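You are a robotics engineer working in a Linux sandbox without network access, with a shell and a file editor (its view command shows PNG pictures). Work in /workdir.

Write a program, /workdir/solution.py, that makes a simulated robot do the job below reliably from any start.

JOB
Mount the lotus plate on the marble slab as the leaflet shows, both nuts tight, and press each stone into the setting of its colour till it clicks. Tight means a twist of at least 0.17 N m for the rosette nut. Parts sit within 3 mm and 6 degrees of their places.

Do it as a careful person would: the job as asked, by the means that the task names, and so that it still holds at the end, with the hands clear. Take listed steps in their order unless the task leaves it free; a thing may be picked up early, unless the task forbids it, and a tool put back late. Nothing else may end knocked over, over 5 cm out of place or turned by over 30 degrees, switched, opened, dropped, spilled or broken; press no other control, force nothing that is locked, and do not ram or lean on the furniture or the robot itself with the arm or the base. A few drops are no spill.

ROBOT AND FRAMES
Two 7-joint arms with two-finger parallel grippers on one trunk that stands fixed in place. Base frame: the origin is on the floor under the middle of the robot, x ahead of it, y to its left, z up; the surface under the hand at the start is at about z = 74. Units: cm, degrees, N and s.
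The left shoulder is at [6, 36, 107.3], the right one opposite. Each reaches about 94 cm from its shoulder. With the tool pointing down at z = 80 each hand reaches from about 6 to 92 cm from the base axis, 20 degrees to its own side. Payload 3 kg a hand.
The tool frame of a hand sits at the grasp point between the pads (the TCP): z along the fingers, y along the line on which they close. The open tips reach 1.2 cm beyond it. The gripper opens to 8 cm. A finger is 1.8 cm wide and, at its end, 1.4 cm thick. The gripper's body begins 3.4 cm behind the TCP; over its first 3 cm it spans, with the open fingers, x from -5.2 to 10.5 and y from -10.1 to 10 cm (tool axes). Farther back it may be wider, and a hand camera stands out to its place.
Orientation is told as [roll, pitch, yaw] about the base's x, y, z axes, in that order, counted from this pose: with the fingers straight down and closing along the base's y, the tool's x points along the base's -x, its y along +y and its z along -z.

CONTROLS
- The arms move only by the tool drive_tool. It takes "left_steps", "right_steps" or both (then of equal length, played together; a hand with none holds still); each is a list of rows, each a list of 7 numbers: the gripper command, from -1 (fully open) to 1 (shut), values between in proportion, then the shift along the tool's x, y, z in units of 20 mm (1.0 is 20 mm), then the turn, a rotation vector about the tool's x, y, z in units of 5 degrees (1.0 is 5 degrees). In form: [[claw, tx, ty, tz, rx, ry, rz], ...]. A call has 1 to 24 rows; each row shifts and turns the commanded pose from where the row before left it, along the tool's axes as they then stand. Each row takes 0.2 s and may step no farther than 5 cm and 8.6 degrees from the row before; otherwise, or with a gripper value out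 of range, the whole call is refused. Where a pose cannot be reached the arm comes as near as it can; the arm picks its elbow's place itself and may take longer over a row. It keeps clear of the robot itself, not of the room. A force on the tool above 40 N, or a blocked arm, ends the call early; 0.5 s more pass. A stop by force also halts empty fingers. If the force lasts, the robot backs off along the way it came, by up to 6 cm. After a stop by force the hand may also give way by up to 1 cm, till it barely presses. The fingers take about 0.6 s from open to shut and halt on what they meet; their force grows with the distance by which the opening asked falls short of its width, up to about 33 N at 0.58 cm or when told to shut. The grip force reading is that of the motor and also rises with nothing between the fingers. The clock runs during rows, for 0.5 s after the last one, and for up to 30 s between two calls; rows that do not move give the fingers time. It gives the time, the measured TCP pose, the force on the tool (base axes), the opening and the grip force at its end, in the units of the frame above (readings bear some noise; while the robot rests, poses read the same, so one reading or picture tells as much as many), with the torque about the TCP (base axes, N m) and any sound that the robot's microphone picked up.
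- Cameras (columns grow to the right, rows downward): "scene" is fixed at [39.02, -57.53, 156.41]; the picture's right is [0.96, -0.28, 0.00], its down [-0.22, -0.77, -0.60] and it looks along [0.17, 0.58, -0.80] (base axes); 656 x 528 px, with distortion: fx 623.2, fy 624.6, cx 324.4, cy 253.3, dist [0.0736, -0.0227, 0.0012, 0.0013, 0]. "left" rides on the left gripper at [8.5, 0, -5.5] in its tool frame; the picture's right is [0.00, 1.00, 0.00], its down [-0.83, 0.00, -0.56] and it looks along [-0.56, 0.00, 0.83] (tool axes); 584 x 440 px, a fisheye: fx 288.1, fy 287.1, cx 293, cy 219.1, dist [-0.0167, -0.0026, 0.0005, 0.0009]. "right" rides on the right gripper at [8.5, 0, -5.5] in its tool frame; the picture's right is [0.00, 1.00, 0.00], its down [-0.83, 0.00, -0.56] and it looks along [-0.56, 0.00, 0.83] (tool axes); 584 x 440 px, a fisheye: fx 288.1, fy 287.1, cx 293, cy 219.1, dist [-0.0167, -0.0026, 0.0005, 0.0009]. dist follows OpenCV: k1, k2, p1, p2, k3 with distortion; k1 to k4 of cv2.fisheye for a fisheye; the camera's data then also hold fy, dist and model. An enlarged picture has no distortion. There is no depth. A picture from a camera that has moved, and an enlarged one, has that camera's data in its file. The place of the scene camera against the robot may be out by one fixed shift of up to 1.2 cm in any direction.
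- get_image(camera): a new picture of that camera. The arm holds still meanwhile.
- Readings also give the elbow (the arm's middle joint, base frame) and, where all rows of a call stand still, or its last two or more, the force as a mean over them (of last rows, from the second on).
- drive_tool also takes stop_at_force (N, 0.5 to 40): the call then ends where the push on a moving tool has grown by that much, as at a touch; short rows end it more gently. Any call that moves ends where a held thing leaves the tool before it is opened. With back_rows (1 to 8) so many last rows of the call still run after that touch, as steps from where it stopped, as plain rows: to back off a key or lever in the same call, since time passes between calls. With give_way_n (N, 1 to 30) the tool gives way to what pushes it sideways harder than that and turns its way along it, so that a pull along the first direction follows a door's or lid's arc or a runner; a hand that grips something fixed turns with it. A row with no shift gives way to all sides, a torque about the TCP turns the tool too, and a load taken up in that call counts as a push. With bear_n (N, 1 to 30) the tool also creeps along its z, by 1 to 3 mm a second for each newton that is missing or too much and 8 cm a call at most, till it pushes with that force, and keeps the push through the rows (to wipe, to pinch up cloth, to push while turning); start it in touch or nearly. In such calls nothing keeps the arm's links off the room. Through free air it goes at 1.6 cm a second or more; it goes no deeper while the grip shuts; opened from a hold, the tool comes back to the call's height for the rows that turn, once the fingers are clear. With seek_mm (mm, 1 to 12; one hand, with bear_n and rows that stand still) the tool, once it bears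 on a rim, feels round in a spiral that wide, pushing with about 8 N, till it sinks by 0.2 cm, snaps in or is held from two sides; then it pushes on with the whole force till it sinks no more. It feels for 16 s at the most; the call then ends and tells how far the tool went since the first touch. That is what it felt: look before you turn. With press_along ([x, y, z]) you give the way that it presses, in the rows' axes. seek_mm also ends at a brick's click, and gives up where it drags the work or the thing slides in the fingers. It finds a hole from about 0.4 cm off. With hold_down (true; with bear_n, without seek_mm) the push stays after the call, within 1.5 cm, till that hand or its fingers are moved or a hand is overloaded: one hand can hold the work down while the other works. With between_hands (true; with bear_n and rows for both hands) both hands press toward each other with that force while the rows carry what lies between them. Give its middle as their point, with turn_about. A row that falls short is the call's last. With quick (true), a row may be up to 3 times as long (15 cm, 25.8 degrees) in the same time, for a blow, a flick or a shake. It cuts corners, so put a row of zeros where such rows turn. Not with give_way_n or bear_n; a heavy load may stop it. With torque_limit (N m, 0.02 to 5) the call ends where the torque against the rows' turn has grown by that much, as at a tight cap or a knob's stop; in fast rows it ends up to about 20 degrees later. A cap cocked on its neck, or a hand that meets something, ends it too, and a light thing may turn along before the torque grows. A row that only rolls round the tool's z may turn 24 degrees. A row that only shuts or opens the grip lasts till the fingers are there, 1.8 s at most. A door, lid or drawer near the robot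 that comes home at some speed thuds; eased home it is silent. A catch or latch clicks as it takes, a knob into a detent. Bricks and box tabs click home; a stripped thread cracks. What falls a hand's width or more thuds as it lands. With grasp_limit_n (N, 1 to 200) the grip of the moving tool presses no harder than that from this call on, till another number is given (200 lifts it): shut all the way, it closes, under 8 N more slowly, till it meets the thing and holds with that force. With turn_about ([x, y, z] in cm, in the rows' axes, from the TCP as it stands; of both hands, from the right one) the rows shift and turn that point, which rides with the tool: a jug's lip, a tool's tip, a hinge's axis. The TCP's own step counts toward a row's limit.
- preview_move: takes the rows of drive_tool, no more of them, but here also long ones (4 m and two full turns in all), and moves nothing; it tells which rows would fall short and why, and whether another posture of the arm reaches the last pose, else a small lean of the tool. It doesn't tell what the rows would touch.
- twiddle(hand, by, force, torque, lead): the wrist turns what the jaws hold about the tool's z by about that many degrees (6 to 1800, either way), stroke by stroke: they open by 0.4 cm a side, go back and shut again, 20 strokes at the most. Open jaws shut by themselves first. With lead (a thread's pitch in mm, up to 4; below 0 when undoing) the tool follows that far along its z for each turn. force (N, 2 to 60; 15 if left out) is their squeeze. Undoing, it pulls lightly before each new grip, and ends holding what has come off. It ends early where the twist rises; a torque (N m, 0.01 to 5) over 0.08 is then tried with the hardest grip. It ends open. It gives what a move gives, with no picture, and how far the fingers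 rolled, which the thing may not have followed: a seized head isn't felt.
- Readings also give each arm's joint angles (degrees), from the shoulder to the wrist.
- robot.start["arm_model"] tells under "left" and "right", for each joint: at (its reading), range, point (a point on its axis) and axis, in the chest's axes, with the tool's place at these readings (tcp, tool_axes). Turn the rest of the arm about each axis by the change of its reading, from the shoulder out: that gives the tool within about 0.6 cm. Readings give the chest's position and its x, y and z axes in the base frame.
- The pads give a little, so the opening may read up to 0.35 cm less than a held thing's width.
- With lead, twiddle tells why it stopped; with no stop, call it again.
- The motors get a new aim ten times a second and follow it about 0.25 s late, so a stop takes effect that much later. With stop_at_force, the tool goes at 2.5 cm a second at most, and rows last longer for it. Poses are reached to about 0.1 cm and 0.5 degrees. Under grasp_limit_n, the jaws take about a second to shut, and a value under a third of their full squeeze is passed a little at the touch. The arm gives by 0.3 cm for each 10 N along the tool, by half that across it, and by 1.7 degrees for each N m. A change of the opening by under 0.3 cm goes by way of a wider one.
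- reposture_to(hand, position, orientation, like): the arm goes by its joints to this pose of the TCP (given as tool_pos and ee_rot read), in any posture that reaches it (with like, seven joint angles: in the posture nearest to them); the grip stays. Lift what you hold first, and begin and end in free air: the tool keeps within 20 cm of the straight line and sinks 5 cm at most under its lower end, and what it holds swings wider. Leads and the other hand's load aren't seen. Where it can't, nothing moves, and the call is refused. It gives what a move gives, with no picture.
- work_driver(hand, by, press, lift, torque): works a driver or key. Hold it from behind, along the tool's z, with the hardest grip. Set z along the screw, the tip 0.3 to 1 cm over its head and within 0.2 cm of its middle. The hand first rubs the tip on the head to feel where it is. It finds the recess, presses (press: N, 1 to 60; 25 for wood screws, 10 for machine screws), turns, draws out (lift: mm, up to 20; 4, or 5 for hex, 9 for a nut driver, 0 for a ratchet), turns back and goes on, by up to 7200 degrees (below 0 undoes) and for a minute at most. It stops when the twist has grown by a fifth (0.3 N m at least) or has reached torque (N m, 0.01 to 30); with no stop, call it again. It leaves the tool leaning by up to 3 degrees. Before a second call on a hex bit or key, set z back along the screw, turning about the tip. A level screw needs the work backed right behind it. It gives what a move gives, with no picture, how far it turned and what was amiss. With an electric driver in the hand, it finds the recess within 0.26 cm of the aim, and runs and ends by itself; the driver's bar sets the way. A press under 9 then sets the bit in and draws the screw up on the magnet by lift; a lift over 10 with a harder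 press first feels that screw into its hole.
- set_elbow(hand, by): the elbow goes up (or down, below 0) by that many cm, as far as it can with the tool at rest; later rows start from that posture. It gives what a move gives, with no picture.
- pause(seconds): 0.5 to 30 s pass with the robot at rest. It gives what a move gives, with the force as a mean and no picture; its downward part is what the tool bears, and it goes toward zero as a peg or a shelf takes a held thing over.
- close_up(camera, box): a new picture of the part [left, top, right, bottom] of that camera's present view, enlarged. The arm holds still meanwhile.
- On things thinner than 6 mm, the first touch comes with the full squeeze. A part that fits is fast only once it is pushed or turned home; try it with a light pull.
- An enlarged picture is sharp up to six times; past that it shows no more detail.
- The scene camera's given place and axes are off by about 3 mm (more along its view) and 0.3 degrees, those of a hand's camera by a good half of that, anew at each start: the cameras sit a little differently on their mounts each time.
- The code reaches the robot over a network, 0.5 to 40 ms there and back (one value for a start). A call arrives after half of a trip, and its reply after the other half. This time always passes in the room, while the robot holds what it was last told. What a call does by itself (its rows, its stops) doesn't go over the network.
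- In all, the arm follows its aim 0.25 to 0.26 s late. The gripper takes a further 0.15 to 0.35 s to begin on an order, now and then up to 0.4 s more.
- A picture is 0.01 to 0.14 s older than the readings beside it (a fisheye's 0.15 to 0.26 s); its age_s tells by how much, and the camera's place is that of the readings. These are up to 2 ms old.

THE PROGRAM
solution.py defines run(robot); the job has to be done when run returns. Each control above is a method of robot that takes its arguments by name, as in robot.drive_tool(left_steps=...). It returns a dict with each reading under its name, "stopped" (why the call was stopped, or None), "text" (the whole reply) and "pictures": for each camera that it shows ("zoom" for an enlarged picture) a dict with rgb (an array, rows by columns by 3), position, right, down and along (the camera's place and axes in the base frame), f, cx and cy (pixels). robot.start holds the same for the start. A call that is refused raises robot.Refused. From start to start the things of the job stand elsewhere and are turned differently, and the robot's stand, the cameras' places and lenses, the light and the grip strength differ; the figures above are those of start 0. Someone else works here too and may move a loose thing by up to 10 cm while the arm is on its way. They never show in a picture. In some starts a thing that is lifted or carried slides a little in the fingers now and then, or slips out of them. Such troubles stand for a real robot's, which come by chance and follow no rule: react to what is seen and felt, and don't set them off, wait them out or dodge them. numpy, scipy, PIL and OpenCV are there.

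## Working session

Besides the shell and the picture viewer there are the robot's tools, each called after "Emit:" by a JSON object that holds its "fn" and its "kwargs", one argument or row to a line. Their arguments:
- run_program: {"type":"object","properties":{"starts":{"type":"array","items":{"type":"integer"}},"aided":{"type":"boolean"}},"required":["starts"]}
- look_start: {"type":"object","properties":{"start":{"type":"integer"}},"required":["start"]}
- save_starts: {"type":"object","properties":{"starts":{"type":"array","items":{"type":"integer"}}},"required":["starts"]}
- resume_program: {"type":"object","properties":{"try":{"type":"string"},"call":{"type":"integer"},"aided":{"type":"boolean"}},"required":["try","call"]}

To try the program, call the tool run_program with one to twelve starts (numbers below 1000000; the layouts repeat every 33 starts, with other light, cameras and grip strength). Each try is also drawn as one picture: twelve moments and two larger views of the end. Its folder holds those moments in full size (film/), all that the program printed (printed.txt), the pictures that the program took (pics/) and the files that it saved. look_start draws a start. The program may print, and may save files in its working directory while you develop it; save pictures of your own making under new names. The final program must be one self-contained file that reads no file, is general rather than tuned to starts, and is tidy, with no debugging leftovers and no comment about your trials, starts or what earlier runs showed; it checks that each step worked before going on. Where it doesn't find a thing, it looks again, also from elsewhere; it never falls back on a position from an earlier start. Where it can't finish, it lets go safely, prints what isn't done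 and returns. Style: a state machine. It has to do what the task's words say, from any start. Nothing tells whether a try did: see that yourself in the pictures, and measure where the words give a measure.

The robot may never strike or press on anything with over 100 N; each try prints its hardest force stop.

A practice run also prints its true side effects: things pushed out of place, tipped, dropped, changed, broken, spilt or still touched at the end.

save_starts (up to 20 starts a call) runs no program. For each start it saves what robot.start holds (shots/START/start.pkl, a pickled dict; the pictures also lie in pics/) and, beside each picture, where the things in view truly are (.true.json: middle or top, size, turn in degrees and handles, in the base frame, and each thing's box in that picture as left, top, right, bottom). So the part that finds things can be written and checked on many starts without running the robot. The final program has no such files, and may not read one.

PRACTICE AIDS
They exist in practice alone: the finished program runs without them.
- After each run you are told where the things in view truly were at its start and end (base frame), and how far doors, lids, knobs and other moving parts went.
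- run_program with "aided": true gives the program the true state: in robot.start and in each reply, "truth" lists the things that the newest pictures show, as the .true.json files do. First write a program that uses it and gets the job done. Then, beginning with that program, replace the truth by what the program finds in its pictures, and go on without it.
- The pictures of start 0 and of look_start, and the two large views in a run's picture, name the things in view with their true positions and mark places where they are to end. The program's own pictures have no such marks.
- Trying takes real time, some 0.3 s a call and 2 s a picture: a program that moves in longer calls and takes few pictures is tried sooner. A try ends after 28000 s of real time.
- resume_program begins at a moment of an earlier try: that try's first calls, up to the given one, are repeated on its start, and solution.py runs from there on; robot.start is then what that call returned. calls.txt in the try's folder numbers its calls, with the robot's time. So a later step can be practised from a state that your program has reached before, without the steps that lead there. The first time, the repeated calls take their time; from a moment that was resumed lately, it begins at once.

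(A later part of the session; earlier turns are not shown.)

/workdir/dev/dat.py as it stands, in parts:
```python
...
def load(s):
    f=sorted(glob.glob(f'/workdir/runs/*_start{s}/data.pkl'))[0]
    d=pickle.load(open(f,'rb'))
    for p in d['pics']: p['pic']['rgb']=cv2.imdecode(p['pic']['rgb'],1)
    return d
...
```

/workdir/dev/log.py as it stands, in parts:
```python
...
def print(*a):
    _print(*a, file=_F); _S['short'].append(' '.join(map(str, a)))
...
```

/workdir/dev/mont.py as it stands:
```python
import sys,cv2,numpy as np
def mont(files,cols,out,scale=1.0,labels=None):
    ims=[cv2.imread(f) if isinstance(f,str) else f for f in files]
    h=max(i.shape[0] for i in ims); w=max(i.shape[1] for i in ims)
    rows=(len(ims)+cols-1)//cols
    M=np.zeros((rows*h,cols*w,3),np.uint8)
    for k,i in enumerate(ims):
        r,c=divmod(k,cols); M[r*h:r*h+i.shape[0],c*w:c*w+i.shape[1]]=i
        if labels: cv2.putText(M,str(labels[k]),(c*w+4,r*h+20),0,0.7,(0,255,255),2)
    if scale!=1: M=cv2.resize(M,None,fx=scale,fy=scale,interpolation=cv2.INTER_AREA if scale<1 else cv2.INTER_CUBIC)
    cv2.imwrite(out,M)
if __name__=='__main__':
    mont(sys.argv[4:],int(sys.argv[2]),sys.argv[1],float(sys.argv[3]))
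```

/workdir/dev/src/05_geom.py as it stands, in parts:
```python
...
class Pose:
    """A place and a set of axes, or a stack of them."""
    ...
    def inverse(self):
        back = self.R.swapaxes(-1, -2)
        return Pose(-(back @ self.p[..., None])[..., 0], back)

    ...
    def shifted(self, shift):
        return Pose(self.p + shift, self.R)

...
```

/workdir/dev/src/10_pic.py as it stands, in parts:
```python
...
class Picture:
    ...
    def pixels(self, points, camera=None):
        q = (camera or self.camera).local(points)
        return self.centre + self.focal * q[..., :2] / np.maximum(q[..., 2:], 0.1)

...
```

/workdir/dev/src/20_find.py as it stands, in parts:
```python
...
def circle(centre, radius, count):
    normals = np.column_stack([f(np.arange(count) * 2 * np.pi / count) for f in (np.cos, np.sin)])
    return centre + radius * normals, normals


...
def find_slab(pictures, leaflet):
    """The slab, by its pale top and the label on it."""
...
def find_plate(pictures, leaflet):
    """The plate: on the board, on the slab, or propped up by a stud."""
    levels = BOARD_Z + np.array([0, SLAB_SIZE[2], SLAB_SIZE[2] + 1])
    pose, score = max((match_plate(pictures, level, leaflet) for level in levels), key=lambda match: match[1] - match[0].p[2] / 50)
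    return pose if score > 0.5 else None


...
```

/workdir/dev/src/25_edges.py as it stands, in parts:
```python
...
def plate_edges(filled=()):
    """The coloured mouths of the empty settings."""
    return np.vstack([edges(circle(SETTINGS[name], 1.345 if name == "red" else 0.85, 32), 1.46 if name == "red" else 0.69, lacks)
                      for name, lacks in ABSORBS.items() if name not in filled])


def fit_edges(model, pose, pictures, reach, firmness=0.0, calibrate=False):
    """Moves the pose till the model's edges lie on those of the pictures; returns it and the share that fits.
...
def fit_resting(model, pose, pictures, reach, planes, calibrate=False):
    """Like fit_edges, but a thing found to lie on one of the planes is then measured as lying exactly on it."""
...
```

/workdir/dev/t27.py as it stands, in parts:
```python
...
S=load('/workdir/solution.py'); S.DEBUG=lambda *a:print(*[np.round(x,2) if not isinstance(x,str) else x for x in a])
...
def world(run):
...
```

Emit:
{"fn": "run_program", "kwargs": {
  "starts": [331,332,333,337,339,340,343,344,355,357]
}}

```text
start 331: the program ran to its end; ended at 886 s after 813 calls; force stops 0; side effects: none; picture: runs/036_start331/film.png
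truly, at the start (base frame, cm): marble slab middle [54.7, -1.0, 77.0], turned -94.0 degrees; lotus plate middle [70.5, 22.8, 76.0], turned 0.0 degrees; rosette nut middle [49.3, 17.0, 74.9], turned -122.0 degrees; rosette nut middle [72.6, -12.4, 76.1], turned 42.0 degrees; white stone middle [54.9, -26.6, 76.0], turned -70.0 degrees; purple stone middle [75.7, -6.0, 76.0], turned -52.0 degrees; orange stone middle [82.4, -20.2, 76.0], turned 156.0 degrees; teal stone middle [45.0, -17.1, 74.8], turned -122.0 degrees; pink stone middle [69.9, -3.6, 76.0], turned -134.0 degrees; green stone middle [76.7, -27.3, 76.0], turned -142.0 degrees; black stone middle [73.5, 7.3, 76.0], turned -76.0 degrees; red stone middle [59.0, -27.3, 76.5], turned -46.0 degrees; blue stone middle [77.3, -23.6, 76.0], turned -167.0 degrees; yellow stone middle [69.6, -7.5, 76.0], turned 146.0 degrees; grey work board middle [67.0, 0.0, 74.6], turned -90.0 degrees; folded blue t-shirt middle [69.6, -48.6, 76.9], turned -89.0 degrees
truly, at the end (base frame, cm): marble slab middle [54.8, -0.9, 77.0], turned -95.0 degrees; lotus plate middle [56.6, -1.0, 78.2], turned -95.0 degrees; rosette nut middle [55.5, 7.8, 78.7], turned -87.0 degrees; rosette nut middle [54.1, -9.7, 78.7], turned -136.0 degrees; white stone middle [50.5, -0.5, 78.7], turned -76.0 degrees; purple stone middle [51.5, -3.7, 78.7], turned -6.0 degrees; orange stone middle [52.1, 2.5, 78.7], turned -168.0 degrees; teal stone middle [62.5, -1.5, 78.7], turned -127.0 degrees; pink stone middle [58.3, 2.0, 78.7], turned -139.0 degrees; green stone middle [59.3, -1.3, 78.7], turned -116.0 degrees; black stone middle [55.3, 3.5, 78.7], turned -41.0 degrees; red stone middle [54.9, -0.9, 79.2], turned -51.0 degrees; blue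 stone middle [57.7, -4.3, 78.7], turned 99.0 degrees; yellow stone middle [54.5, -5.3, 78.7], turned 151.0 degrees; blue work t-shirt middle [64.9, 44.1, 79.0]; folded blue t-shirt middle [69.6, -48.6, 76.9], turned -89.0 degrees
A nut holds a twist of 0.37 N m.
A nut holds a twist of 0.39 N m.
The plate is mounted, both nuts are tight and all stones are set.

start 332: the program ran to its end; ended at 911 s after 775 calls; force stops 0; side effects: none; picture: runs/036_start332/film.png
truly, at the start (base frame, cm): marble slab middle [65.7, -12.8, 77.0], turned 4.0 degrees; lotus plate middle [80.5, 22.7, 76.0], turned 0.0 degrees; rosette nut middle [56.4, 14.2, 74.9], turned 123.0 degrees; rosette nut middle [56.7, 7.3, 74.9], turned -99.0 degrees; white stone middle [90.6, -24.0, 76.0], turned 100.0 degrees; purple stone middle [90.5, -16.6, 76.0], turned -91.0 degrees; orange stone middle [85.6, -28.5, 76.0], turned 159.0 degrees; teal stone middle [70.7, -28.3, 76.0], turned -152.0 degrees; pink stone middle [59.4, 1.2, 74.8], turned 114.0 degrees; green stone middle [79.1, -27.8, 76.0], turned 49.0 degrees; black stone middle [61.7, 10.9, 76.0], turned -131.0 degrees; red stone middle [84.2, -14.3, 76.5], turned -169.0 degrees; blue stone middle [58.3, -28.5, 74.8], turned -111.0 degrees; yellow stone middle [91.9, -13.3, 76.0], turned -72.0 degrees; grey work board middle [77.0, 0.0, 74.6], turned -90.0 degrees; folded blue t-shirt middle [79.5, -48.6, 76.9], turned -90.0 degrees
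truly, at the end (base frame, cm): marble slab middle [65.7, -12.8, 77.0], turned 4.0 degrees; lotus plate middle [65.5, -11.1, 78.2], turned 4.0 degrees; rosette nut middle [74.4, -12.3, 78.7], turned -77.0 degrees; rosette nut middle [56.9, -13.3, 78.7], turned 12.0 degrees; white stone middle [65.9, -17.2, 78.7], turned 82.0 degrees; purple stone middle [68.9, -15.8, 78.7], turned -48.0 degrees; orange stone middle [62.7, -16.2, 78.7], turned 112.0 degrees; teal stone middle [65.1, -5.3, 78.7], turned -159.0 degrees; pink stone middle [62.3, -9.9, 78.7], turned -12.0 degrees; green stone middle [65.3, -8.5, 78.7], turned 52.0 degrees; black stone middle [61.2, -13.1, 78.7], turned -127.0 degrees; red stone middle [65.6, -12.9, 79.2], turned -166.0 degrees; blue stone middle [68.5, -9.6, 78.7], turned -167.0 degrees; yellow stone middle [70.0, -12.6, 78.7], turned -67.0 degrees
A nut holds a twist of 0.34 N m.
A nut holds a twist of 0.35 N m.
The plate is mounted, both nuts are tight and all stones are set.

start 333: the program ran to its end; ended at 911 s after 805 calls; force stops 0; side effects: none; picture: runs/036_start333/film.png
truly, at the start (base frame, cm): marble slab middle [66.0, -5.0, 77.0], turned -90.0 degrees; lotus plate middle [70.5, 17.8, 76.0], turned 0.0 degrees; rosette nut middle [48.1, 15.7, 74.9], turned -134.0 degrees; rosette nut middle [82.0, 1.1, 76.1], turned 34.0 degrees; white stone middle [48.2, -12.7, 74.8], turned 153.0 degrees; purple stone middle [52.8, -16.6, 76.0], turned -135.0 degrees; orange stone middle [81.7, -26.7, 76.0], turned -154.0 degrees; teal stone middle [69.9, -33.8, 76.0], turned -49.0 degrees; pink stone middle [84.0, -15.9, 74.8], turned 81.0 degrees; green stone middle [53.8, -27.4, 76.0], turned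 82.0 degrees; black stone middle [82.6, -31.1, 76.0], turned 15.0 degrees; red stone middle [51.1, -22.0, 76.5], turned 10.0 degrees; blue stone middle [80.4, -22.3, 76.0], turned 100.0 degrees; yellow stone middle [81.5, 6.4, 76.0], turned 13.0 degrees; grey work board middle [67.0, -5.0, 74.6], turned -90.0 degrees; blue work t-shirt middle [64.9, 39.1, 79.0]
truly, at the end (base frame, cm): marble slab middle [66.1, -5.0, 77.0], turned -90.0 degrees; lotus plate middle [67.9, -5.1, 78.2], turned -90.0 degrees; rosette nut middle [66.1, 3.8, 78.7], turned 56.0 degrees; rosette nut middle [66.0, -13.8, 78.7], turned 160.0 degrees; white stone middle [61.8, -5.1, 78.7], turned 153.0 degrees; purple stone middle [63.0, -8.2, 78.7], turned -60.0 degrees; orange stone middle [63.1, -2.0, 78.7], turned -164.0 degrees; teal stone middle [73.8, -5.2, 78.7], turned -51.0 degrees; pink stone middle [69.3, -2.0, 78.7], turned 60.0 degrees; green stone middle [70.6, -5.1, 78.7], turned 81.0 degrees; black stone middle [66.2, -0.7, 78.7], turned 25.0 degrees; red stone middle [66.2, -5.1, 79.2], turned 10.0 degrees; blue stone middle [69.3, -8.2, 78.7], turned 100.0 degrees; yellow stone middle [66.1, -9.5, 78.7], turned 14.0 degrees; blue work t-shirt middle [64.9, 39.1, 79.0]
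A nut holds a twist of 0.35 N m.
A nut holds a twist of 0.34 N m.
press_stone: the stone slid in the fingers
The plate is mounted, both nuts are tight and all stones are set.

start 337: the program ran to its end; ended at 1069 s after 1000 calls; force stops 0; side effects: none; picture: runs/036_start337/film.png
truly, at the start (base frame, cm): marble slab middle [56.7, -8.4, 77.0], turned 0.0 degrees; lotus plate middle [70.5, 12.8, 76.0], turned 0.0 degrees; rosette nut middle [77.3, 0.4, 76.1], turned -29.0 degrees; rosette nut middle [53.9, 18.7, 76.1], turned -55.0 degrees; white stone middle [84.9, -18.1, 74.8], turned -92.0 degrees; purple stone middle [67.8, -33.3, 76.0], turned 128.0 degrees; orange stone middle [74.1, -38.8, 76.0], turned -143.0 degrees; teal stone middle [54.7, 5.0, 76.0], turned 102.0 degrees; pink stone middle [80.1, -18.0, 76.0], turned 92.0 degrees; green stone middle [52.6, -35.2, 76.0], turned -169.0 degrees; black stone middle [47.6, -33.8, 74.8], turned 101.0 degrees; red stone middle [57.9, -25.5, 76.5], turned 151.0 degrees; blue stone middle [81.8, -31.5, 76.0], turned -105.0 degrees; yellow stone middle [65.3, -26.6, 76.0], turned 91.0 degrees; blue work t-shirt middle [64.9, 34.0, 79.0]; folded blue t-shirt middle [69.5, -58.6, 76.9], turned -90.0 degrees
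truly, at the end (base frame, cm): marble slab middle [56.7, -8.3, 77.0], turned 0.0 degrees; lotus plate middle [56.8, -6.5, 78.2], turned 0.0 degrees; rosette nut middle [65.5, -8.2, 78.7], turned 15.0 degrees; rosette nut middle [47.9, -8.3, 78.7], turned -68.0 degrees; white stone middle [56.7, -12.6, 78.7], turned -39.0 degrees; purple stone middle [59.8, -11.3, 78.7], turned 37.0 degrees; orange stone middle [53.6, -11.3, 78.7], turned -73.0 degrees; teal stone middle [56.8, -0.6, 78.7], turned 103.0 degrees; pink stone middle [53.7, -5.1, 78.7], turned 100.0 degrees; green stone middle [56.8, -3.8, 78.7], turned -119.0 degrees; black stone middle [52.4, -8.2, 78.7], turned 101.0 degrees; red stone middle [56.8, -8.2, 79.2], turned 150.0 degrees; blue stone middle [59.9, -5.1, 78.7], turned -26.0 degrees; yellow stone middle [61.2, -8.2, 78.7], turned 90.0 degrees; blue work t-shirt middle [64.9, 34.0, 79.0]
A nut holds a twist of 0.24 N m.
A nut holds a twist of 0.28 N m.
The plate is mounted, both nuts are tight and all stones are set.

start 339: the program ran to its end; ended at 1032 s after 972 calls; force stops 0; side effects: none; picture: runs/036_start339/film.png
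truly, at the start (base frame, cm): marble slab middle [70.3, -6.3, 77.0], turned -13.0 degrees; lotus plate middle [70.5, 17.8, 76.0], turned 0.0 degrees; rosette nut middle [56.5, 23.3, 76.1], turned 68.0 degrees; rosette nut middle [45.8, 8.4, 74.9], turned -41.0 degrees; white stone middle [65.8, -22.1, 76.0], turned 166.0 degrees; purple stone middle [77.1, -24.4, 76.0], turned 85.0 degrees; orange stone middle [46.8, -14.7, 74.8], turned 2.0 degrees; teal stone middle [49.2, 4.2, 74.8], turned 20.0 degrees; pink stone middle [76.3, -32.2, 76.0], turned -68.0 degrees; green stone middle [46.3, -19.2, 74.8], turned -65.0 degrees; black stone middle [48.6, -3.6, 74.8], turned 112.0 degrees; red stone middle [65.9, -27.2, 76.5], turned 67.0 degrees; blue stone middle [55.2, -27.7, 76.0], turned 168.0 degrees; yellow stone middle [45.9, -17.6, 74.8], turned -178.0 degrees; grey work board middle [67.0, -5.0, 74.6], turned -90.0 degrees; blue work t-shirt middle [64.9, 39.1, 79.0]
truly, at the end (base frame, cm): marble slab middle [70.3, -6.3, 77.0], turned -13.0 degrees; lotus plate middle [70.8, -4.5, 78.2], turned -14.0 degrees; rosette nut middle [78.9, -8.4, 78.7], turned 146.0 degrees; rosette nut middle [61.8, -4.3, 78.7], turned -45.0 degrees; white stone middle [69.3, -10.5, 78.7], turned -168.0 degrees; purple stone middle [72.6, -10.0, 78.7], turned 1.0 degrees; orange stone middle [66.6, -8.5, 78.7], turned 87.0 degrees; teal stone middle [72.2, 1.1, 78.7], turned 26.0 degrees; pink stone middle [68.1, -2.5, 78.7], turned -102.0 degrees; green stone middle [71.4, -2.0, 78.7], turned -57.0 degrees; black stone middle [66.1, -5.2, 78.7], turned 117.0 degrees; red stone middle [70.3, -6.2, 79.2], turned 63.0 degrees; blue stone middle [74.1, -4.0, 78.7], turned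 -106.0 degrees; yellow stone middle [74.6, -7.3, 78.7], turned -162.0 degrees; blue work t-shirt middle [64.9, 39.1, 79.0]
put_plate_back: it slipped out on the way
A nut holds a twist of 0.27 N m.
A nut holds a twist of 0.29 N m.
The plate is mounted, both nuts are tight and all stones are set.

start 340: the program ran to its end; ended at 955 s after 863 calls; force stops 0; side effects: none; picture: runs/036_start340/film.png
truly, at the start (base frame, cm): marble slab middle [66.0, 0.0, 77.0], turned -90.0 degrees; lotus plate middle [70.5, 22.8, 76.0], turned 0.0 degrees; rosette nut middle [47.7, 8.2, 74.9], turned -105.0 degrees; rosette nut middle [49.7, -9.4, 74.9], turned -81.0 degrees; white stone middle [53.1, -17.6, 76.0], turned 45.0 degrees; purple stone middle [60.3, -22.3, 76.0], turned 90.0 degrees; orange stone middle [53.4, -24.7, 76.0], turned -178.0 degrees; teal stone middle [84.3, 6.2, 74.8], turned -97.0 degrees; pink stone middle [58.1, -27.3, 76.0], turned 99.0 degrees; green stone middle [44.8, -12.4, 74.8], turned 141.0 degrees; black stone middle [48.4, -3.7, 74.8], turned -40.0 degrees; red stone middle [76.4, -28.0, 76.5], turned 137.0 degrees; blue stone middle [56.6, -21.2, 76.0], turned 46.0 degrees; yellow stone middle [79.9, 1.3, 76.0], turned -120.0 degrees; folded blue t-shirt middle [69.6, -48.6, 76.9], turned -89.0 degrees; folded blue t-shirt middle [70.9, -48.3, 74.9], turned -91.0 degrees
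truly, at the end (base frame, cm): marble slab middle [66.0, 0.0, 77.0], turned -90.0 degrees; lotus plate middle [67.7, 0.1, 78.2], turned -90.0 degrees; rosette nut middle [66.0, 8.8, 78.7], turned 93.0 degrees; rosette nut middle [66.0, -8.8, 78.7], turned 50.0 degrees; white stone middle [61.5, 0.2, 78.7], turned 44.0 degrees; purple stone middle [62.8, -2.9, 78.7], turned 19.0 degrees; orange stone middle [62.8, 3.3, 78.7], turned -99.0 degrees; teal stone middle [73.5, 0.1, 78.7], turned -56.0 degrees; pink stone middle [69.1, 3.2, 78.7], turned 17.0 degrees; green stone middle [70.3, 0.1, 78.7], turned 119.0 degrees; black stone middle [66.0, 4.6, 78.7], turned 0.0 degrees; red stone middle [65.9, 0.2, 79.2], turned 136.0 degrees; blue stone middle [69.0, -3.0, 78.7], turned 124.0 degrees; yellow stone middle [65.9, -4.2, 78.7], turned -90.0 degrees; blue work t-shirt middle [64.9, 44.1, 79.0]; folded blue t-shirt middle [69.6, -48.6, 76.9], turned -89.0 degrees
A nut holds a twist of 0.34 N m.
A nut holds a twist of 0.37 N m.
The plate is mounted, both nuts are tight and all stones are set.

start 343: the program ran to its end; ended at 843 s after 738 calls; force stops 0; side effects: none; picture: runs/036_start343/film.png
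truly, at the start (base frame, cm): marble slab middle [64.8, 0.3, 77.0], turned -90.0 degrees; lotus plate middle [70.5, 22.8, 76.0], turned 0.0 degrees; rosette nut middle [46.1, -8.1, 74.9], turned 128.0 degrees; rosette nut middle [48.4, 27.2, 74.9], turned 50.0 degrees; white stone middle [45.5, -2.4, 74.8], turned 55.0 degrees; purple stone middle [81.5, -3.9, 76.0], turned -80.0 degrees; orange stone middle [72.4, -28.1, 76.0], turned 71.0 degrees; teal stone middle [69.2, -23.8, 76.0], turned 78.0 degrees; pink stone middle [52.4, -0.6, 76.0], turned 165.0 degrees; green stone middle [75.4, -13.4, 76.0], turned 3.0 degrees; black stone middle [55.2, -22.6, 76.0], turned 21.0 degrees; red stone middle [76.0, -22.5, 76.5], turned -60.0 degrees; blue stone middle [54.0, -14.8, 76.0], turned 173.0 degrees; yellow stone middle [80.8, -21.9, 76.0], turned -146.0 degrees; folded blue t-shirt middle [69.6, -48.6, 76.9], turned -89.0 degrees; folded blue t-shirt middle [70.9, -48.3, 74.9], turned -91.0 degrees
truly, at the end (base frame, cm): marble slab middle [64.8, 0.4, 77.0], turned -90.0 degrees; lotus plate middle [66.5, 0.4, 78.2], turned -90.0 degrees; rosette nut middle [64.9, -8.4, 78.7], turned -107.0 degrees; rosette nut middle [64.8, 9.2, 78.7], turned -116.0 degrees; white stone middle [60.4, 0.4, 78.7], turned 56.0 degrees; purple stone middle [61.7, -2.7, 78.7], turned -150.0 degrees; orange stone middle [61.7, 3.5, 78.7], turned -19.0 degrees; teal stone middle [72.4, 0.4, 78.7], turned 87.0 degrees; pink stone middle [67.9, 3.5, 78.7], turned 134.0 degrees; green stone middle [69.2, 0.4, 78.7], turned 35.0 degrees; black stone middle [64.8, 4.8, 78.7], turned 20.0 degrees; red stone middle [64.8, 0.4, 79.2], turned -59.0 degrees; blue stone middle [67.9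, -2.7, 78.7], turned -98.0 degrees; yellow stone middle [64.8, -4.0, 78.7], turned -140.0 degrees; blue work t-shirt middle [64.9, 44.1, 79.0]; folded blue t-shirt middle [69.6, -48.6, 76.9], turned -89.0 degrees
A nut holds a twist of 0.34 N m.
A nut holds a twist of 0.23 N m.
press_stone: the stone slid in the fingers
The plate is mounted, both nuts are tight and all stones are set.

start 344: the program ran to its end; ended at 878 s after 766 calls; force stops 0; side effects: none; picture: runs/036_start344/film.png
truly, at the start (base frame, cm): marble slab middle [66.0, 0.0, 77.0], turned -90.0 degrees; lotus plate middle [70.5, 22.8, 76.0], turned 0.0 degrees; rosette nut middle [51.9, 3.8, 76.1], turned 174.0 degrees; rosette nut middle [80.0, 10.9, 76.1], turned 78.0 degrees; white stone middle [81.4, -28.1, 76.0], turned 84.0 degrees; purple stone middle [80.4, -16.8, 76.0], turned 136.0 degrees; orange stone middle [46.1, -3.3, 74.8], turned 167.0 degrees; teal stone middle [45.9, 5.7, 74.8], turned 149.0 degrees; pink stone middle [53.8, -19.3, 76.0], turned 121.0 degrees; green stone middle [65.3, -17.0, 76.0], turned -111.0 degrees; black stone middle [82.9, -8.6, 76.0], turned 45.0 degrees; red stone middle [82.6, 5.8, 76.5], turned 2.0 degrees; blue stone middle [81.5, -3.3, 76.0], turned -83.0 degrees; yellow stone middle [81.8, -24.7, 76.0], turned -178.0 degrees; grey work board middle [67.0, 0.0, 74.6], turned -90.0 degrees; blue work t-shirt middle [64.9, 44.1, 79.0]
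truly, at the end (base frame, cm): marble slab middle [65.9, 0.1, 77.0], turned -90.0 degrees; lotus plate middle [67.6, 0.0, 78.2], turned -90.0 degrees; rosette nut middle [65.8, 8.9, 78.7], turned 52.0 degrees; rosette nut middle [66.0, -8.7, 78.7], turned 145.0 degrees; white stone middle [61.5, 0.0, 78.7], turned 62.0 degrees; purple stone middle [62.8, -3.1, 78.7], turned 56.0 degrees; orange stone middle [62.8, 3.1, 78.7], turned -124.0 degrees; teal stone middle [73.5, 0.0, 78.7], turned 149.0 degrees; pink stone middle [69.0, 3.1, 78.7], turned 40.0 degrees; green stone middle [70.3, 0.0, 78.7], turned -121.0 degrees; black stone middle [65.9, 4.4, 78.7], turned 55.0 degrees; red stone middle [65.9, 0.0, 79.2], turned 1.0 degrees; blue stone middle [69.0, -3.1, 78.7], turned -63.0 degrees; yellow stone middle [65.9, -4.4, 78.7], turned -179.0 degrees; blue work t-shirt middle [64.9, 44.1, 79.0]; folded blue t-shirt middle [69.6, -48.6, 76.9], turned -89.0 degrees
A nut holds a twist of 0.34 N m.
A nut holds a twist of 0.36 N m.
The plate is mounted, both nuts are tight and all stones are set.

start 355: the program ran to its end; ended at 1038 s after 870 calls; force stops 0; side effects: none; picture: runs/036_start355/film.png
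truly, at the start (base frame, cm): marble slab middle [71.0, -5.0, 77.0], turned -90.0 degrees; lotus plate middle [75.5, 17.8, 76.0], turned 0.0 degrees; rosette nut middle [56.1, 21.6, 76.1], turned -136.0 degrees; rosette nut middle [63.2, -19.7, 76.1], turned 121.0 degrees; white stone middle [74.6, -31.0, 76.0], turned 176.0 degrees; purple stone middle [65.4, -30.5, 76.0], turned -148.0 degrees; orange stone middle [77.8, -22.8, 76.0], turned 158.0 degrees; teal stone middle [84.9, -2.2, 76.0], turned 89.0 degrees; pink stone middle [89.4, -5.8, 74.8], turned 69.0 degrees; green stone middle [83.9, -27.0, 76.0], turned 113.0 degrees; black stone middle [57.8, -11.6, 76.0], turned 151.0 degrees; red stone middle [49.9, -13.0, 75.4], turned -60.0 degrees; blue stone middle [53.7, -31.0, 74.8], turned 113.0 degrees; yellow stone middle [87.8, 5.1, 76.0], turned -95.0 degrees; folded blue t-shirt middle [74.5, -53.6, 76.9], turned -90.0 degrees; folded blue t-shirt middle [75.9, -53.4, 74.9], turned -91.0 degrees
truly, at the end (base frame, cm): marble slab middle [71.1, -5.0, 77.0], turned -90.0 degrees; lotus plate middle [72.8, -5.0, 78.2], turned -91.0 degrees; rosette nut middle [71.1, 3.8, 78.7], turned 60.0 degrees; rosette nut middle [71.0, -13.8, 78.7], turned -179.0 degrees; white stone middle [66.7, -4.9, 78.7], turned 175.0 degrees; purple stone middle [67.9, -8.0, 78.7], turned -67.0 degrees; orange stone middle [68.0, -1.8, 78.7], turned 47.0 degrees; teal stone middle [78.7, -5.0, 78.7], turned 68.0 degrees; pink stone middle [90.4, 1.4, 74.8], turned 40.0 degrees; green stone middle [75.5, -5.0, 78.7], turned 113.0 degrees; black stone middle [71.1, -0.5, 78.7], turned 110.0 degrees; red stone middle [71.1, -4.9, 79.2], turned -60.0 degrees; blue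 stone middle [74.2, -8.1, 78.7], turned 132.0 degrees; yellow stone middle [71.0, -9.3, 78.7], turned -46.0 degrees; blue work t-shirt middle [69.9, 39.0, 79.0]
A nut holds a twist of 0.36 N m.
A nut holds a twist of 0.32 N m.
press_stone: the stone slid in the fingers
set_down: the right hand was stopped on its way: stopped in row 8 (right hand): the held thing left the tool; the commanded pose is now the measured one
pick: no way was found to grip it
pick: no way was found to grip it
pick: no way was found to grip it
pick: no way was found to grip it
pick: no way was found to grip it
pick: no way was found to grip it
pick: no way was found to grip it
pick: no way was found to grip it
Not done: pink

start 357: the program ran to its end; ended at 992 s after 836 calls; force stops 0; side effects: none; picture: runs/036_start357/film.png
truly, at the start (base frame, cm): marble slab middle [66.0, 0.0, 77.0], turned -90.0 degrees; lotus plate middle [70.5, 22.8, 76.0], turned 0.0 degrees; rosette nut middle [47.2, 17.7, 74.9], turned 13.0 degrees; rosette nut middle [47.3, 9.6, 74.9], turned -62.0 degrees; white stone middle [52.8, -2.8, 76.0], turned -66.0 degrees; purple stone middle [46.4, -17.8, 74.8], turned -98.0 degrees; orange stone middle [56.9, -13.7, 76.0], turned 0.0 degrees; teal stone middle [64.5, -22.9, 76.0], turned -113.0 degrees; pink stone middle [83.9, 5.4, 74.8], turned 157.0 degrees; green stone middle [85.5, -8.1, 74.9], turned 123.0 degrees; black stone middle [77.2, -23.6, 76.0], turned -31.0 degrees; red stone middle [79.5, -1.0, 76.5], turned 36.0 degrees; blue stone middle [47.2, -8.7, 74.8], turned 111.0 degrees; yellow stone middle [53.0, -13.0, 76.0], turned -87.0 degrees; blue work t-shirt middle [64.9, 44.0, 79.0]; washing basket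 middle [73.5, 44.4, 77.0], turned -90.0 degrees
truly, at the end (base frame, cm): marble slab middle [66.0, 0.1, 77.0], turned -90.0 degrees; lotus plate middle [67.8, 0.1, 78.2], turned -91.0 degrees; rosette nut middle [66.0, -8.7, 78.7], turned 94.0 degrees; rosette nut middle [66.0, 8.9, 78.7], turned 136.0 degrees; white stone middle [61.7, 0.2, 78.7], turned -67.0 degrees; purple stone middle [62.9, -2.9, 78.7], turned -179.0 degrees; orange stone middle [63.0, 3.3, 78.7], turned -51.0 degrees; teal stone middle [73.7, 0.0, 78.7], turned -114.0 degrees; pink stone middle [69.2, 3.2, 78.7], turned -151.0 degrees; green stone middle [70.5, 0.1, 78.7], turned -85.0 degrees; black stone middle [66.1, 4.5, 78.7], turned -32.0 degrees; red stone middle [66.1, 0.1, 79.2], turned 36.0 degrees; blue stone middle [69.1, -3.0, 78.7], turned -178.0 degrees; yellow stone middle [66.0, -4.3, 78.7], turned -79.0 degrees; blue work t-shirt middle [64.9, 44.0, 79.0]; folded blue t-shirt middle [69.5, -48.6, 76.9], turned -90.0 degrees
A nut holds a twist of 0.29 N m.
A nut holds a twist of 0.25 N m.
The plate is mounted, both nuts are tight and all stones are set.
```

```bash
cd /workdir; cp solution.py dev/final_036.py.txt; grep -n "held thing" runs/036_start355/calls.txt runs/036_start339/calls.txt | cut -c1-200; head -5 runs/036_start355/calls.txt | cut -c1-300
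```

```text
1 0.1 s preview_move
2 1.4 s drive_tool
3 1.4 s preview_move
4 3.1 s drive_tool
5 4.1 s pause
```

View /workdir/runs/036_start355/film.png

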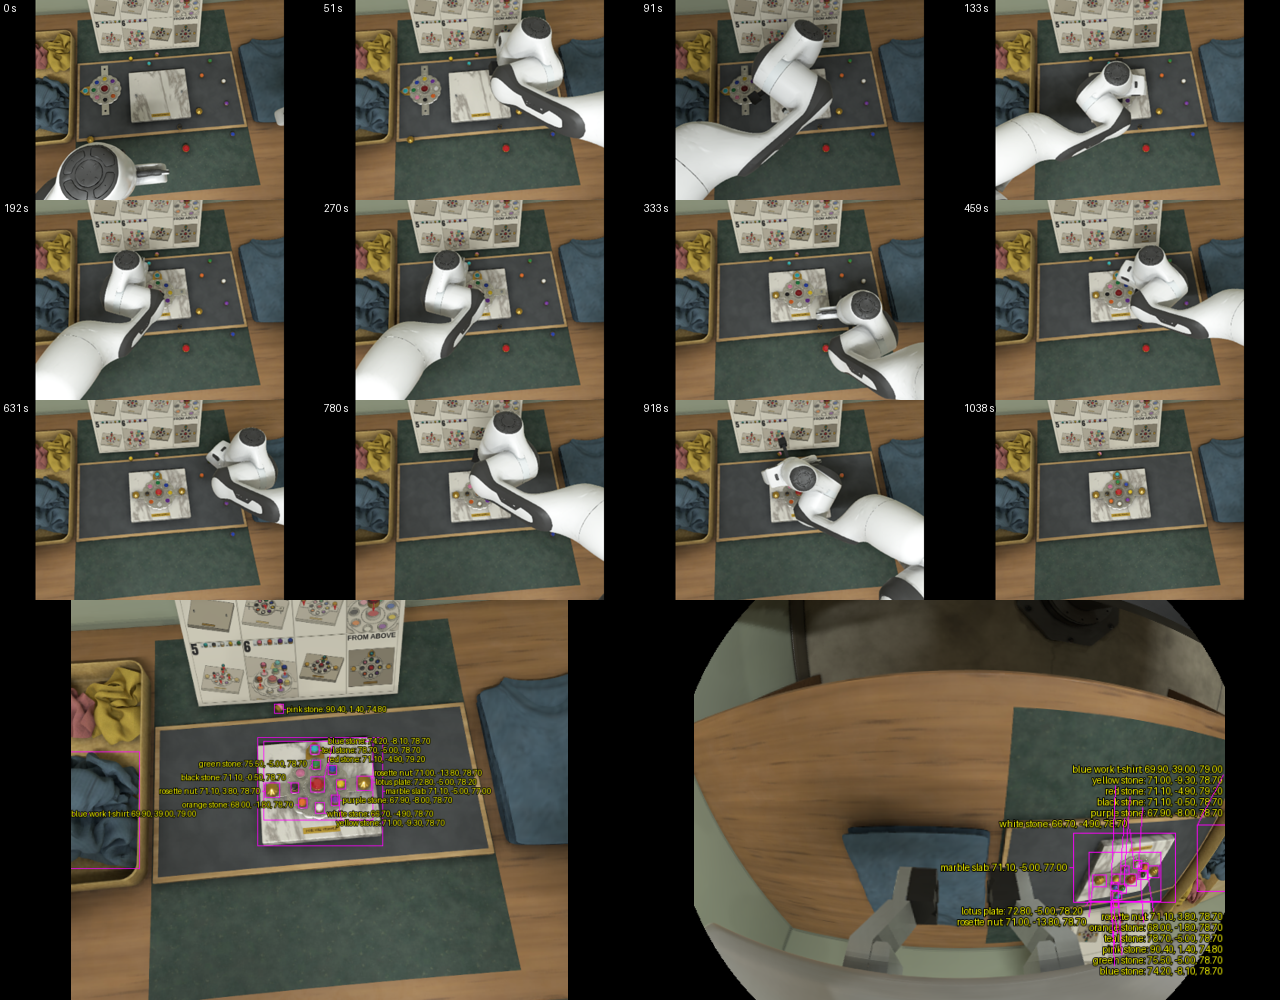

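```bash
cd /workdir; cat dev/showpics.py; python3 - <<'E'
import glob,json,numpy as np
for run,lo,hi in (('036_start339',36,50),):
    fs=sorted(glob.glob(f'runs/{run}/pics/*_zoom.json'),key=lambda f:int(f.split('/')[-1].split('_')[0]))
    for k in range(lo,hi):
        j=json.load(open(fs[k])); print(k,fs[k].split('/')[-1],np.round(j['position'],1),np.round(j['along'],2))
run='036_start355'
fs=sorted(glob.glob(f'runs/{run}/pics/*_zoom.json'),key=lambda f:int(f.split('/')[-1].split('_')[0]))
for k,f in enumerate(fs):
    j=json.load(open(f)); p=np.array(j['position']); a=np.array(j['along']); s=p+a*(74.8-p[2])/a[2]
    if k>40 and s[0]>87: print(k,f.split('/')[-1],p.round(1),s.round(1))
E
```

```text
import sys,glob,cv2
sys.path.insert(0,'/workdir/dev')
from mont import mont
d='/workdir/runs/'+sys.argv[1]
files=sorted(glob.glob(d+'/pics/*_zoom.png'),key=lambda f:int(f.split('/')[-1].split('_')[0]))
ks=[int(k) for k in sys.argv[4:]]
S=int(sys.argv[3])
mont([cv2.resize(cv2.imread(files[k]),(S,S),interpolation=cv2.INTER_AREA) for k in ks],int(sys.argv[2]),'/workdir/view/a.png',1.0,ks)
36 095_zoom.json [73.5  6.2 98.7] [-0.04 -0.18 -0.98]
37 102_zoom.json [ 79.3  -8.6 100.4] [-0.54  0.15 -0.83]
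38 107_zoom.json [70.8 15.9 97. ] [-0.42 -0.   -0.91]
39 112_zoom.json [57.7 16.  93.1] [ 0.19  0.01 -0.98]
40 117_zoom.json [78.1 17.5 87.6] [-0.46 -0.08 -0.88]
41 131_zoom.json [78.  -6.8 89. ] [-0.47  0.03 -0.88]
42 175_zoom.json [ 56.   29.2 107.1] [-0.   -0.56 -0.83]
43 176_zoom.json [ 56.   29.2 107.1] [-0.   -0.56 -0.83]
44 177_zoom.json [ 56.   29.2 107.1] [-0.   -0.56 -0.83]
45 178_zoom.json [ 56.   29.2 107.1] [-0.   -0.56 -0.83]
46 179_zoom.json [ 56.   29.2 107.1] [-0.   -0.56 -0.83]
47 183_zoom.json [ 73.4  32.9 104.6] [ 0.36 -0.62 -0.69]
48 184_zoom.json [ 73.4  32.9 104.6] [ 0.36 -0.62 -0.69]
49 185_zoom.json [ 73.4  32.9 104.6] [ 0.36 -0.62 -0.69]
64 505_zoom.json [76.4 -7.2 89.8] [98.3  5.5 74.8]
65 511_zoom.json [89.9 -0.  89.6] [87.4 -0.9 74.8]
79 603_zoom.json [87.9  4.9 93.1] [87.8  4.8 74.8]
81 617_zoom.json [90.8  3.6 90.2] [91.2  3.3 74.8]
82 624_zoom.json [90.7  3.6 89.5] [91.1  3.3 74.8]
93 708_zoom.json [89.4 -5.7 92. ] [89.3 -5.8 74.8]
94 714_zoom.json [ 76.8 -13.   83.3] [89.2 -5.8 74.8]
95 721_zoom.json [92.8 -7.1 88.8] [93.3 -5.9 74.8]
96 729_zoom.json [92.7 -6.8 88.3] [93.1 -5.7 74.8]
```

```bash
cd /workdir; python3 dev/showpics.py 036_start339 3 420 40 41 42 47 52 76; cp view/a.png view/b.png;  python3 dev/showpics.py 036_start355 3 360 93 94 95 96 97 98; sed -n 115,175p runs/036_start339/calls.txt | tr '\n' ';'; echo; sed -n 718,740p runs/036_start355/calls.txt | tr '\n' ';'
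```

```text
115 122.2 s drive_tool;116 122.9 s drive_tool;117 123.6 s drive_tool;118 124.3 s drive_tool;119 125.2 s drive_tool;120 126.4 s drive_tool;121 127.3 s drive_tool;122 128.1 s drive_tool;123 128.8 s drive_tool;124 129.6 s drive_tool;125 130.3 s drive_tool;126 132.1 s drive_tool;127 133.3 s drive_tool;128 134.0 s drive_tool;129 134.7 s drive_tool;130 135.4 s drive_tool;131 136.1 s drive_tool;132 137.8 s drive_tool;133 138.7 s drive_tool;134 139.4 s drive_tool;135 140.2 s drive_tool;136 140.9 s drive_tool;137 141.6 s drive_tool;138 143.0 s drive_tool;139 144.0 s drive_tool;140 144.8 s drive_tool;141 145.5 s drive_tool;142 146.2 s drive_tool;143 146.9 s drive_tool;144 148.3 s drive_tool;145 149.8 s drive_tool;146 149.8 s preview_move;147 152.0 s drive_tool;148 153.3 s drive_tool;149 153.4 s preview_move;150 156.1 s drive_tool;151 157.6 s drive_tool;152 158.6 s pause;153 158.6 s close_up;154 158.6 s close_up;155 158.7 s close_up;156 158.7 s close_up;157 158.7 s close_up;158 158.8 s preview_move;159 160.5 s drive_tool;160 161.5 s pause;161 161.5 s close_up;162 161.5 s close_up;163 161.6 s close_up;164 161.6 s close_up;165 161.6 s close_up;166 161.7 s preview_move;167 163.4 s drive_tool;168 164.4 s pause;169 164.4 s close_up;170 164.4 s close_up;171 164.4 s close_up;172 164.5 s close_up;173 164.5 s close_up;174 164.6 s preview_move;175 167.9 s drive_tool;
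718 869.9 s pause;719 869.9 s close_up;720 869.9 s preview_move;721 870.8 s drive_tool;722 871.9 s pause;723 871.9 s close_up;724 878.5 s drive_tool;725 878.6 s preview_move;726 879.7 s drive_tool;727 880.7 s pause;728 880.8 s close_up;729 880.8 s preview_move;730 881.7 s drive_tool;731 882.7 s pause;732 882.8 s close_up;733 888.3 s preview_move;734 889.2 s drive_tool;735 890.2 s pause;736 890.3 s close_up;737 890.3 s preview_move;738 891.2 s drive_tool;739 892.2 s pause;740 892.3 s close_up;
```

View /workdir/view/b.png

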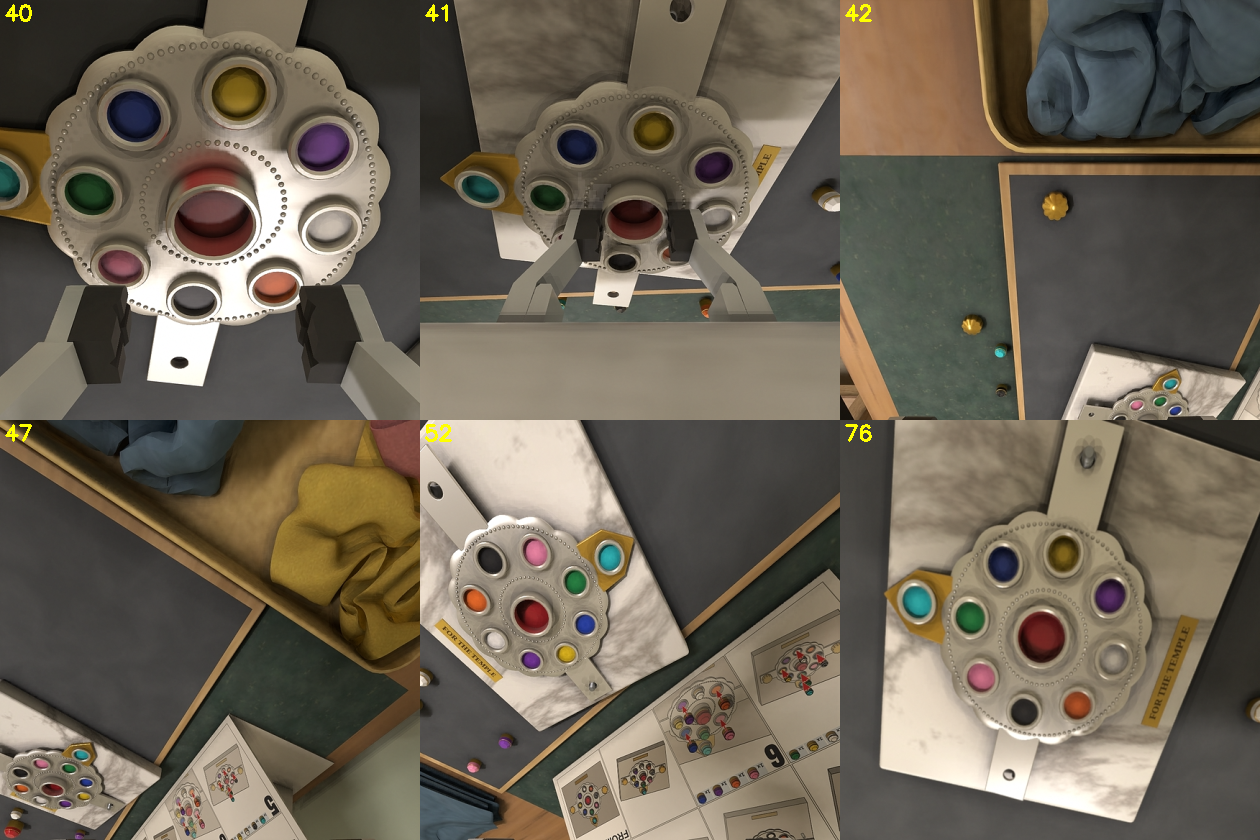

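View /workdir/view/a.png

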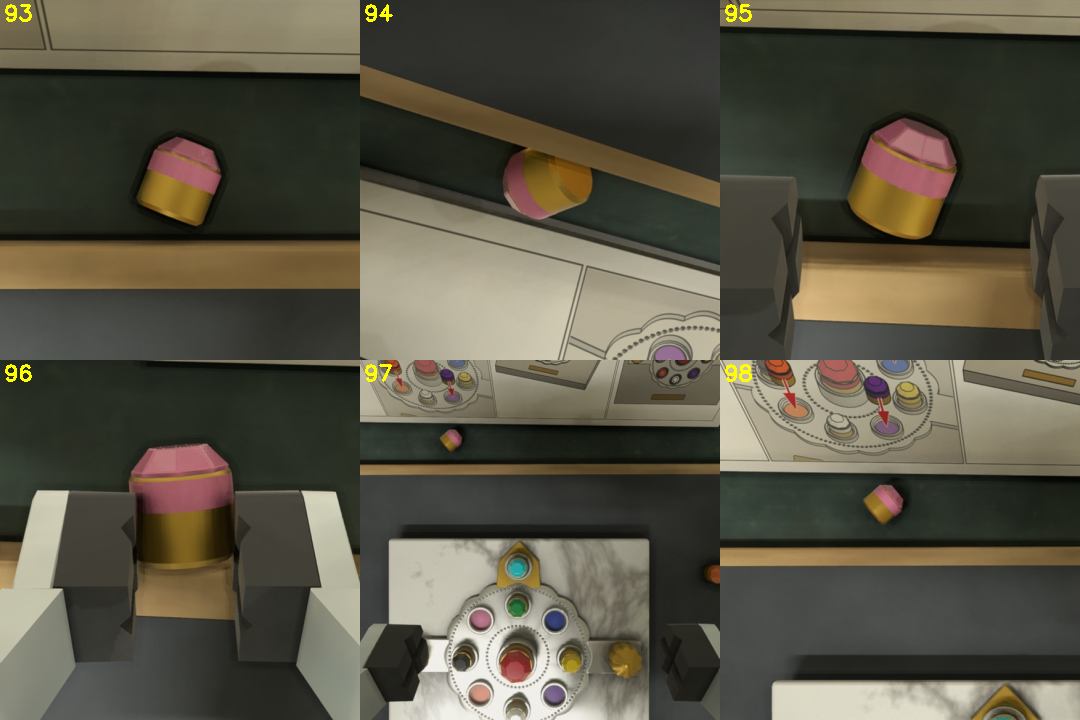

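```bash
cd /workdir/dev; cat > t41.py <<'E'
from t27 import *
from scipy.spatial.transform import Rotation as Ro
for run in sys.argv[1:]:
    W,wide,pic,mounts=world(run)
    slab=S.fit_edges(S.SLAB_EDGES,S.find_slab(wide,W.leaflet),wide,0.9,(0,0,10,1,1,0))[0]
    level=[S.Pose([0,0,77.4])]; ps=[]
    for a,ks in ((1,range(30,34)),(0,range(34,38))):
        p,sh=S.fit_resting(S.SLAB_EDGES,slab,[pic(k,a) for k in ks],0.5,level,True); ps.append(p); print(run,'slab',p.p,round(p.yaw,2),round(sh,2),mounts[a])
    slab=S.Pose(np.mean([p.p for p in ps],0),Ro.from_matrix([p.R for p in ps]).mean().as_matrix())
    pl=S.find_plate(wide,W.leaflet)
    pl,sh=S.fit_resting(S.plate_edges(),pl,[pic(38,0),pic(39,0)],0.5,[W.board]); print(' plate',pl.p,round(pl.yaw,2),round(pl.tilt,2),sh)
    ex=slab.shifted(3*S.UP); P=pic(41,0)
    for reach,firm in ((0.6,(3,3,10,1,1,.3)),(1.2,(3,3,10,.1,.1,.3))):
        seen,sh=S.fit_edges(S.plate_edges(['red']),ex,[P],reach,firm); off=ex.inverse()@seen
        print(' in hand',off.p,Ro.from_matrix(off.R).as_rotvec(degrees=True),round(sh,2))
    if len(sys.argv)==2:
        im=cv2.resize(P.rgb[...,::-1],None,fx=2,fy=2)
        for q in P.pixels(seen(S.plate_edges(['red'])[:,:3] if isinstance(S.plate_edges(['red']),np.ndarray) else S.plate_edges(['red'])[0])): cv2.circle(im,tuple(np.int32(q*2+.5)),1,(0,0,255),-1)
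        for s in S.STUDS:
            q=P.pixels(slab([s,0,1.5])); cv2.circle(im,tuple(np.int32(q*2+.5)),3,(0,255,0),-1)
        cv2.imwrite('/workdir/view/a.png',im)
E
python3 t41.py 036_start339; python3 t41.py 036_start331 036_start332 036_start337 036_start340 036_start343 | grep "in hand"
```

```text
036_start339 slab [70.32 -6.27 77.4 ] -13.36 0.72 [ 0.03 -0.05 -0.05 -0.09  0.08 -0.02]
036_start339 slab [70.31 -6.25 77.4 ] -13.45 0.9 [-0.08 -0.04 -0.09  0.18  0.04  0.07]
 plate [70.47 16.02 75.2 ] -0.07 0.0 0.75
 in hand [ 0.11 -0.09 -0.02] [ 0.3  -0.34  0.23] 0.81
 in hand [ 0.11 -0.09 -0.02] [ 0.31 -0.35  0.23] 0.81
 in hand [-0.05  0.15 -0.23] [-0.83  0.29 -0.31] 0.65
 in hand [-0.05  0.15 -0.22] [-0.87  0.3  -0.3 ] 0.66
 in hand [0.01 0.03 0.02] [-0.39  0.04 -0.1 ] 0.77
 in hand [0.01 0.03 0.01] [-0.37  0.04 -0.09] 0.78
 in hand [ 0.19  0.02 -0.1 ] [-0.18 -0.44 -0.29] 0.76
 in hand [ 0.19  0.02 -0.1 ] [-0.17 -0.44 -0.29] 0.74
 in hand [-0.11  0.08  0.04] [-0.16  0.26 -0.5 ] 0.79
 in hand [-0.11  0.08  0.04] [-0.2   0.25 -0.5 ] 0.8
 in hand [0.03 0.02 0.04] [-0.53 -0.16  0.15] 0.77
 in hand [0.03 0.02 0.04] [-0.52 -0.16  0.15] 0.74
```

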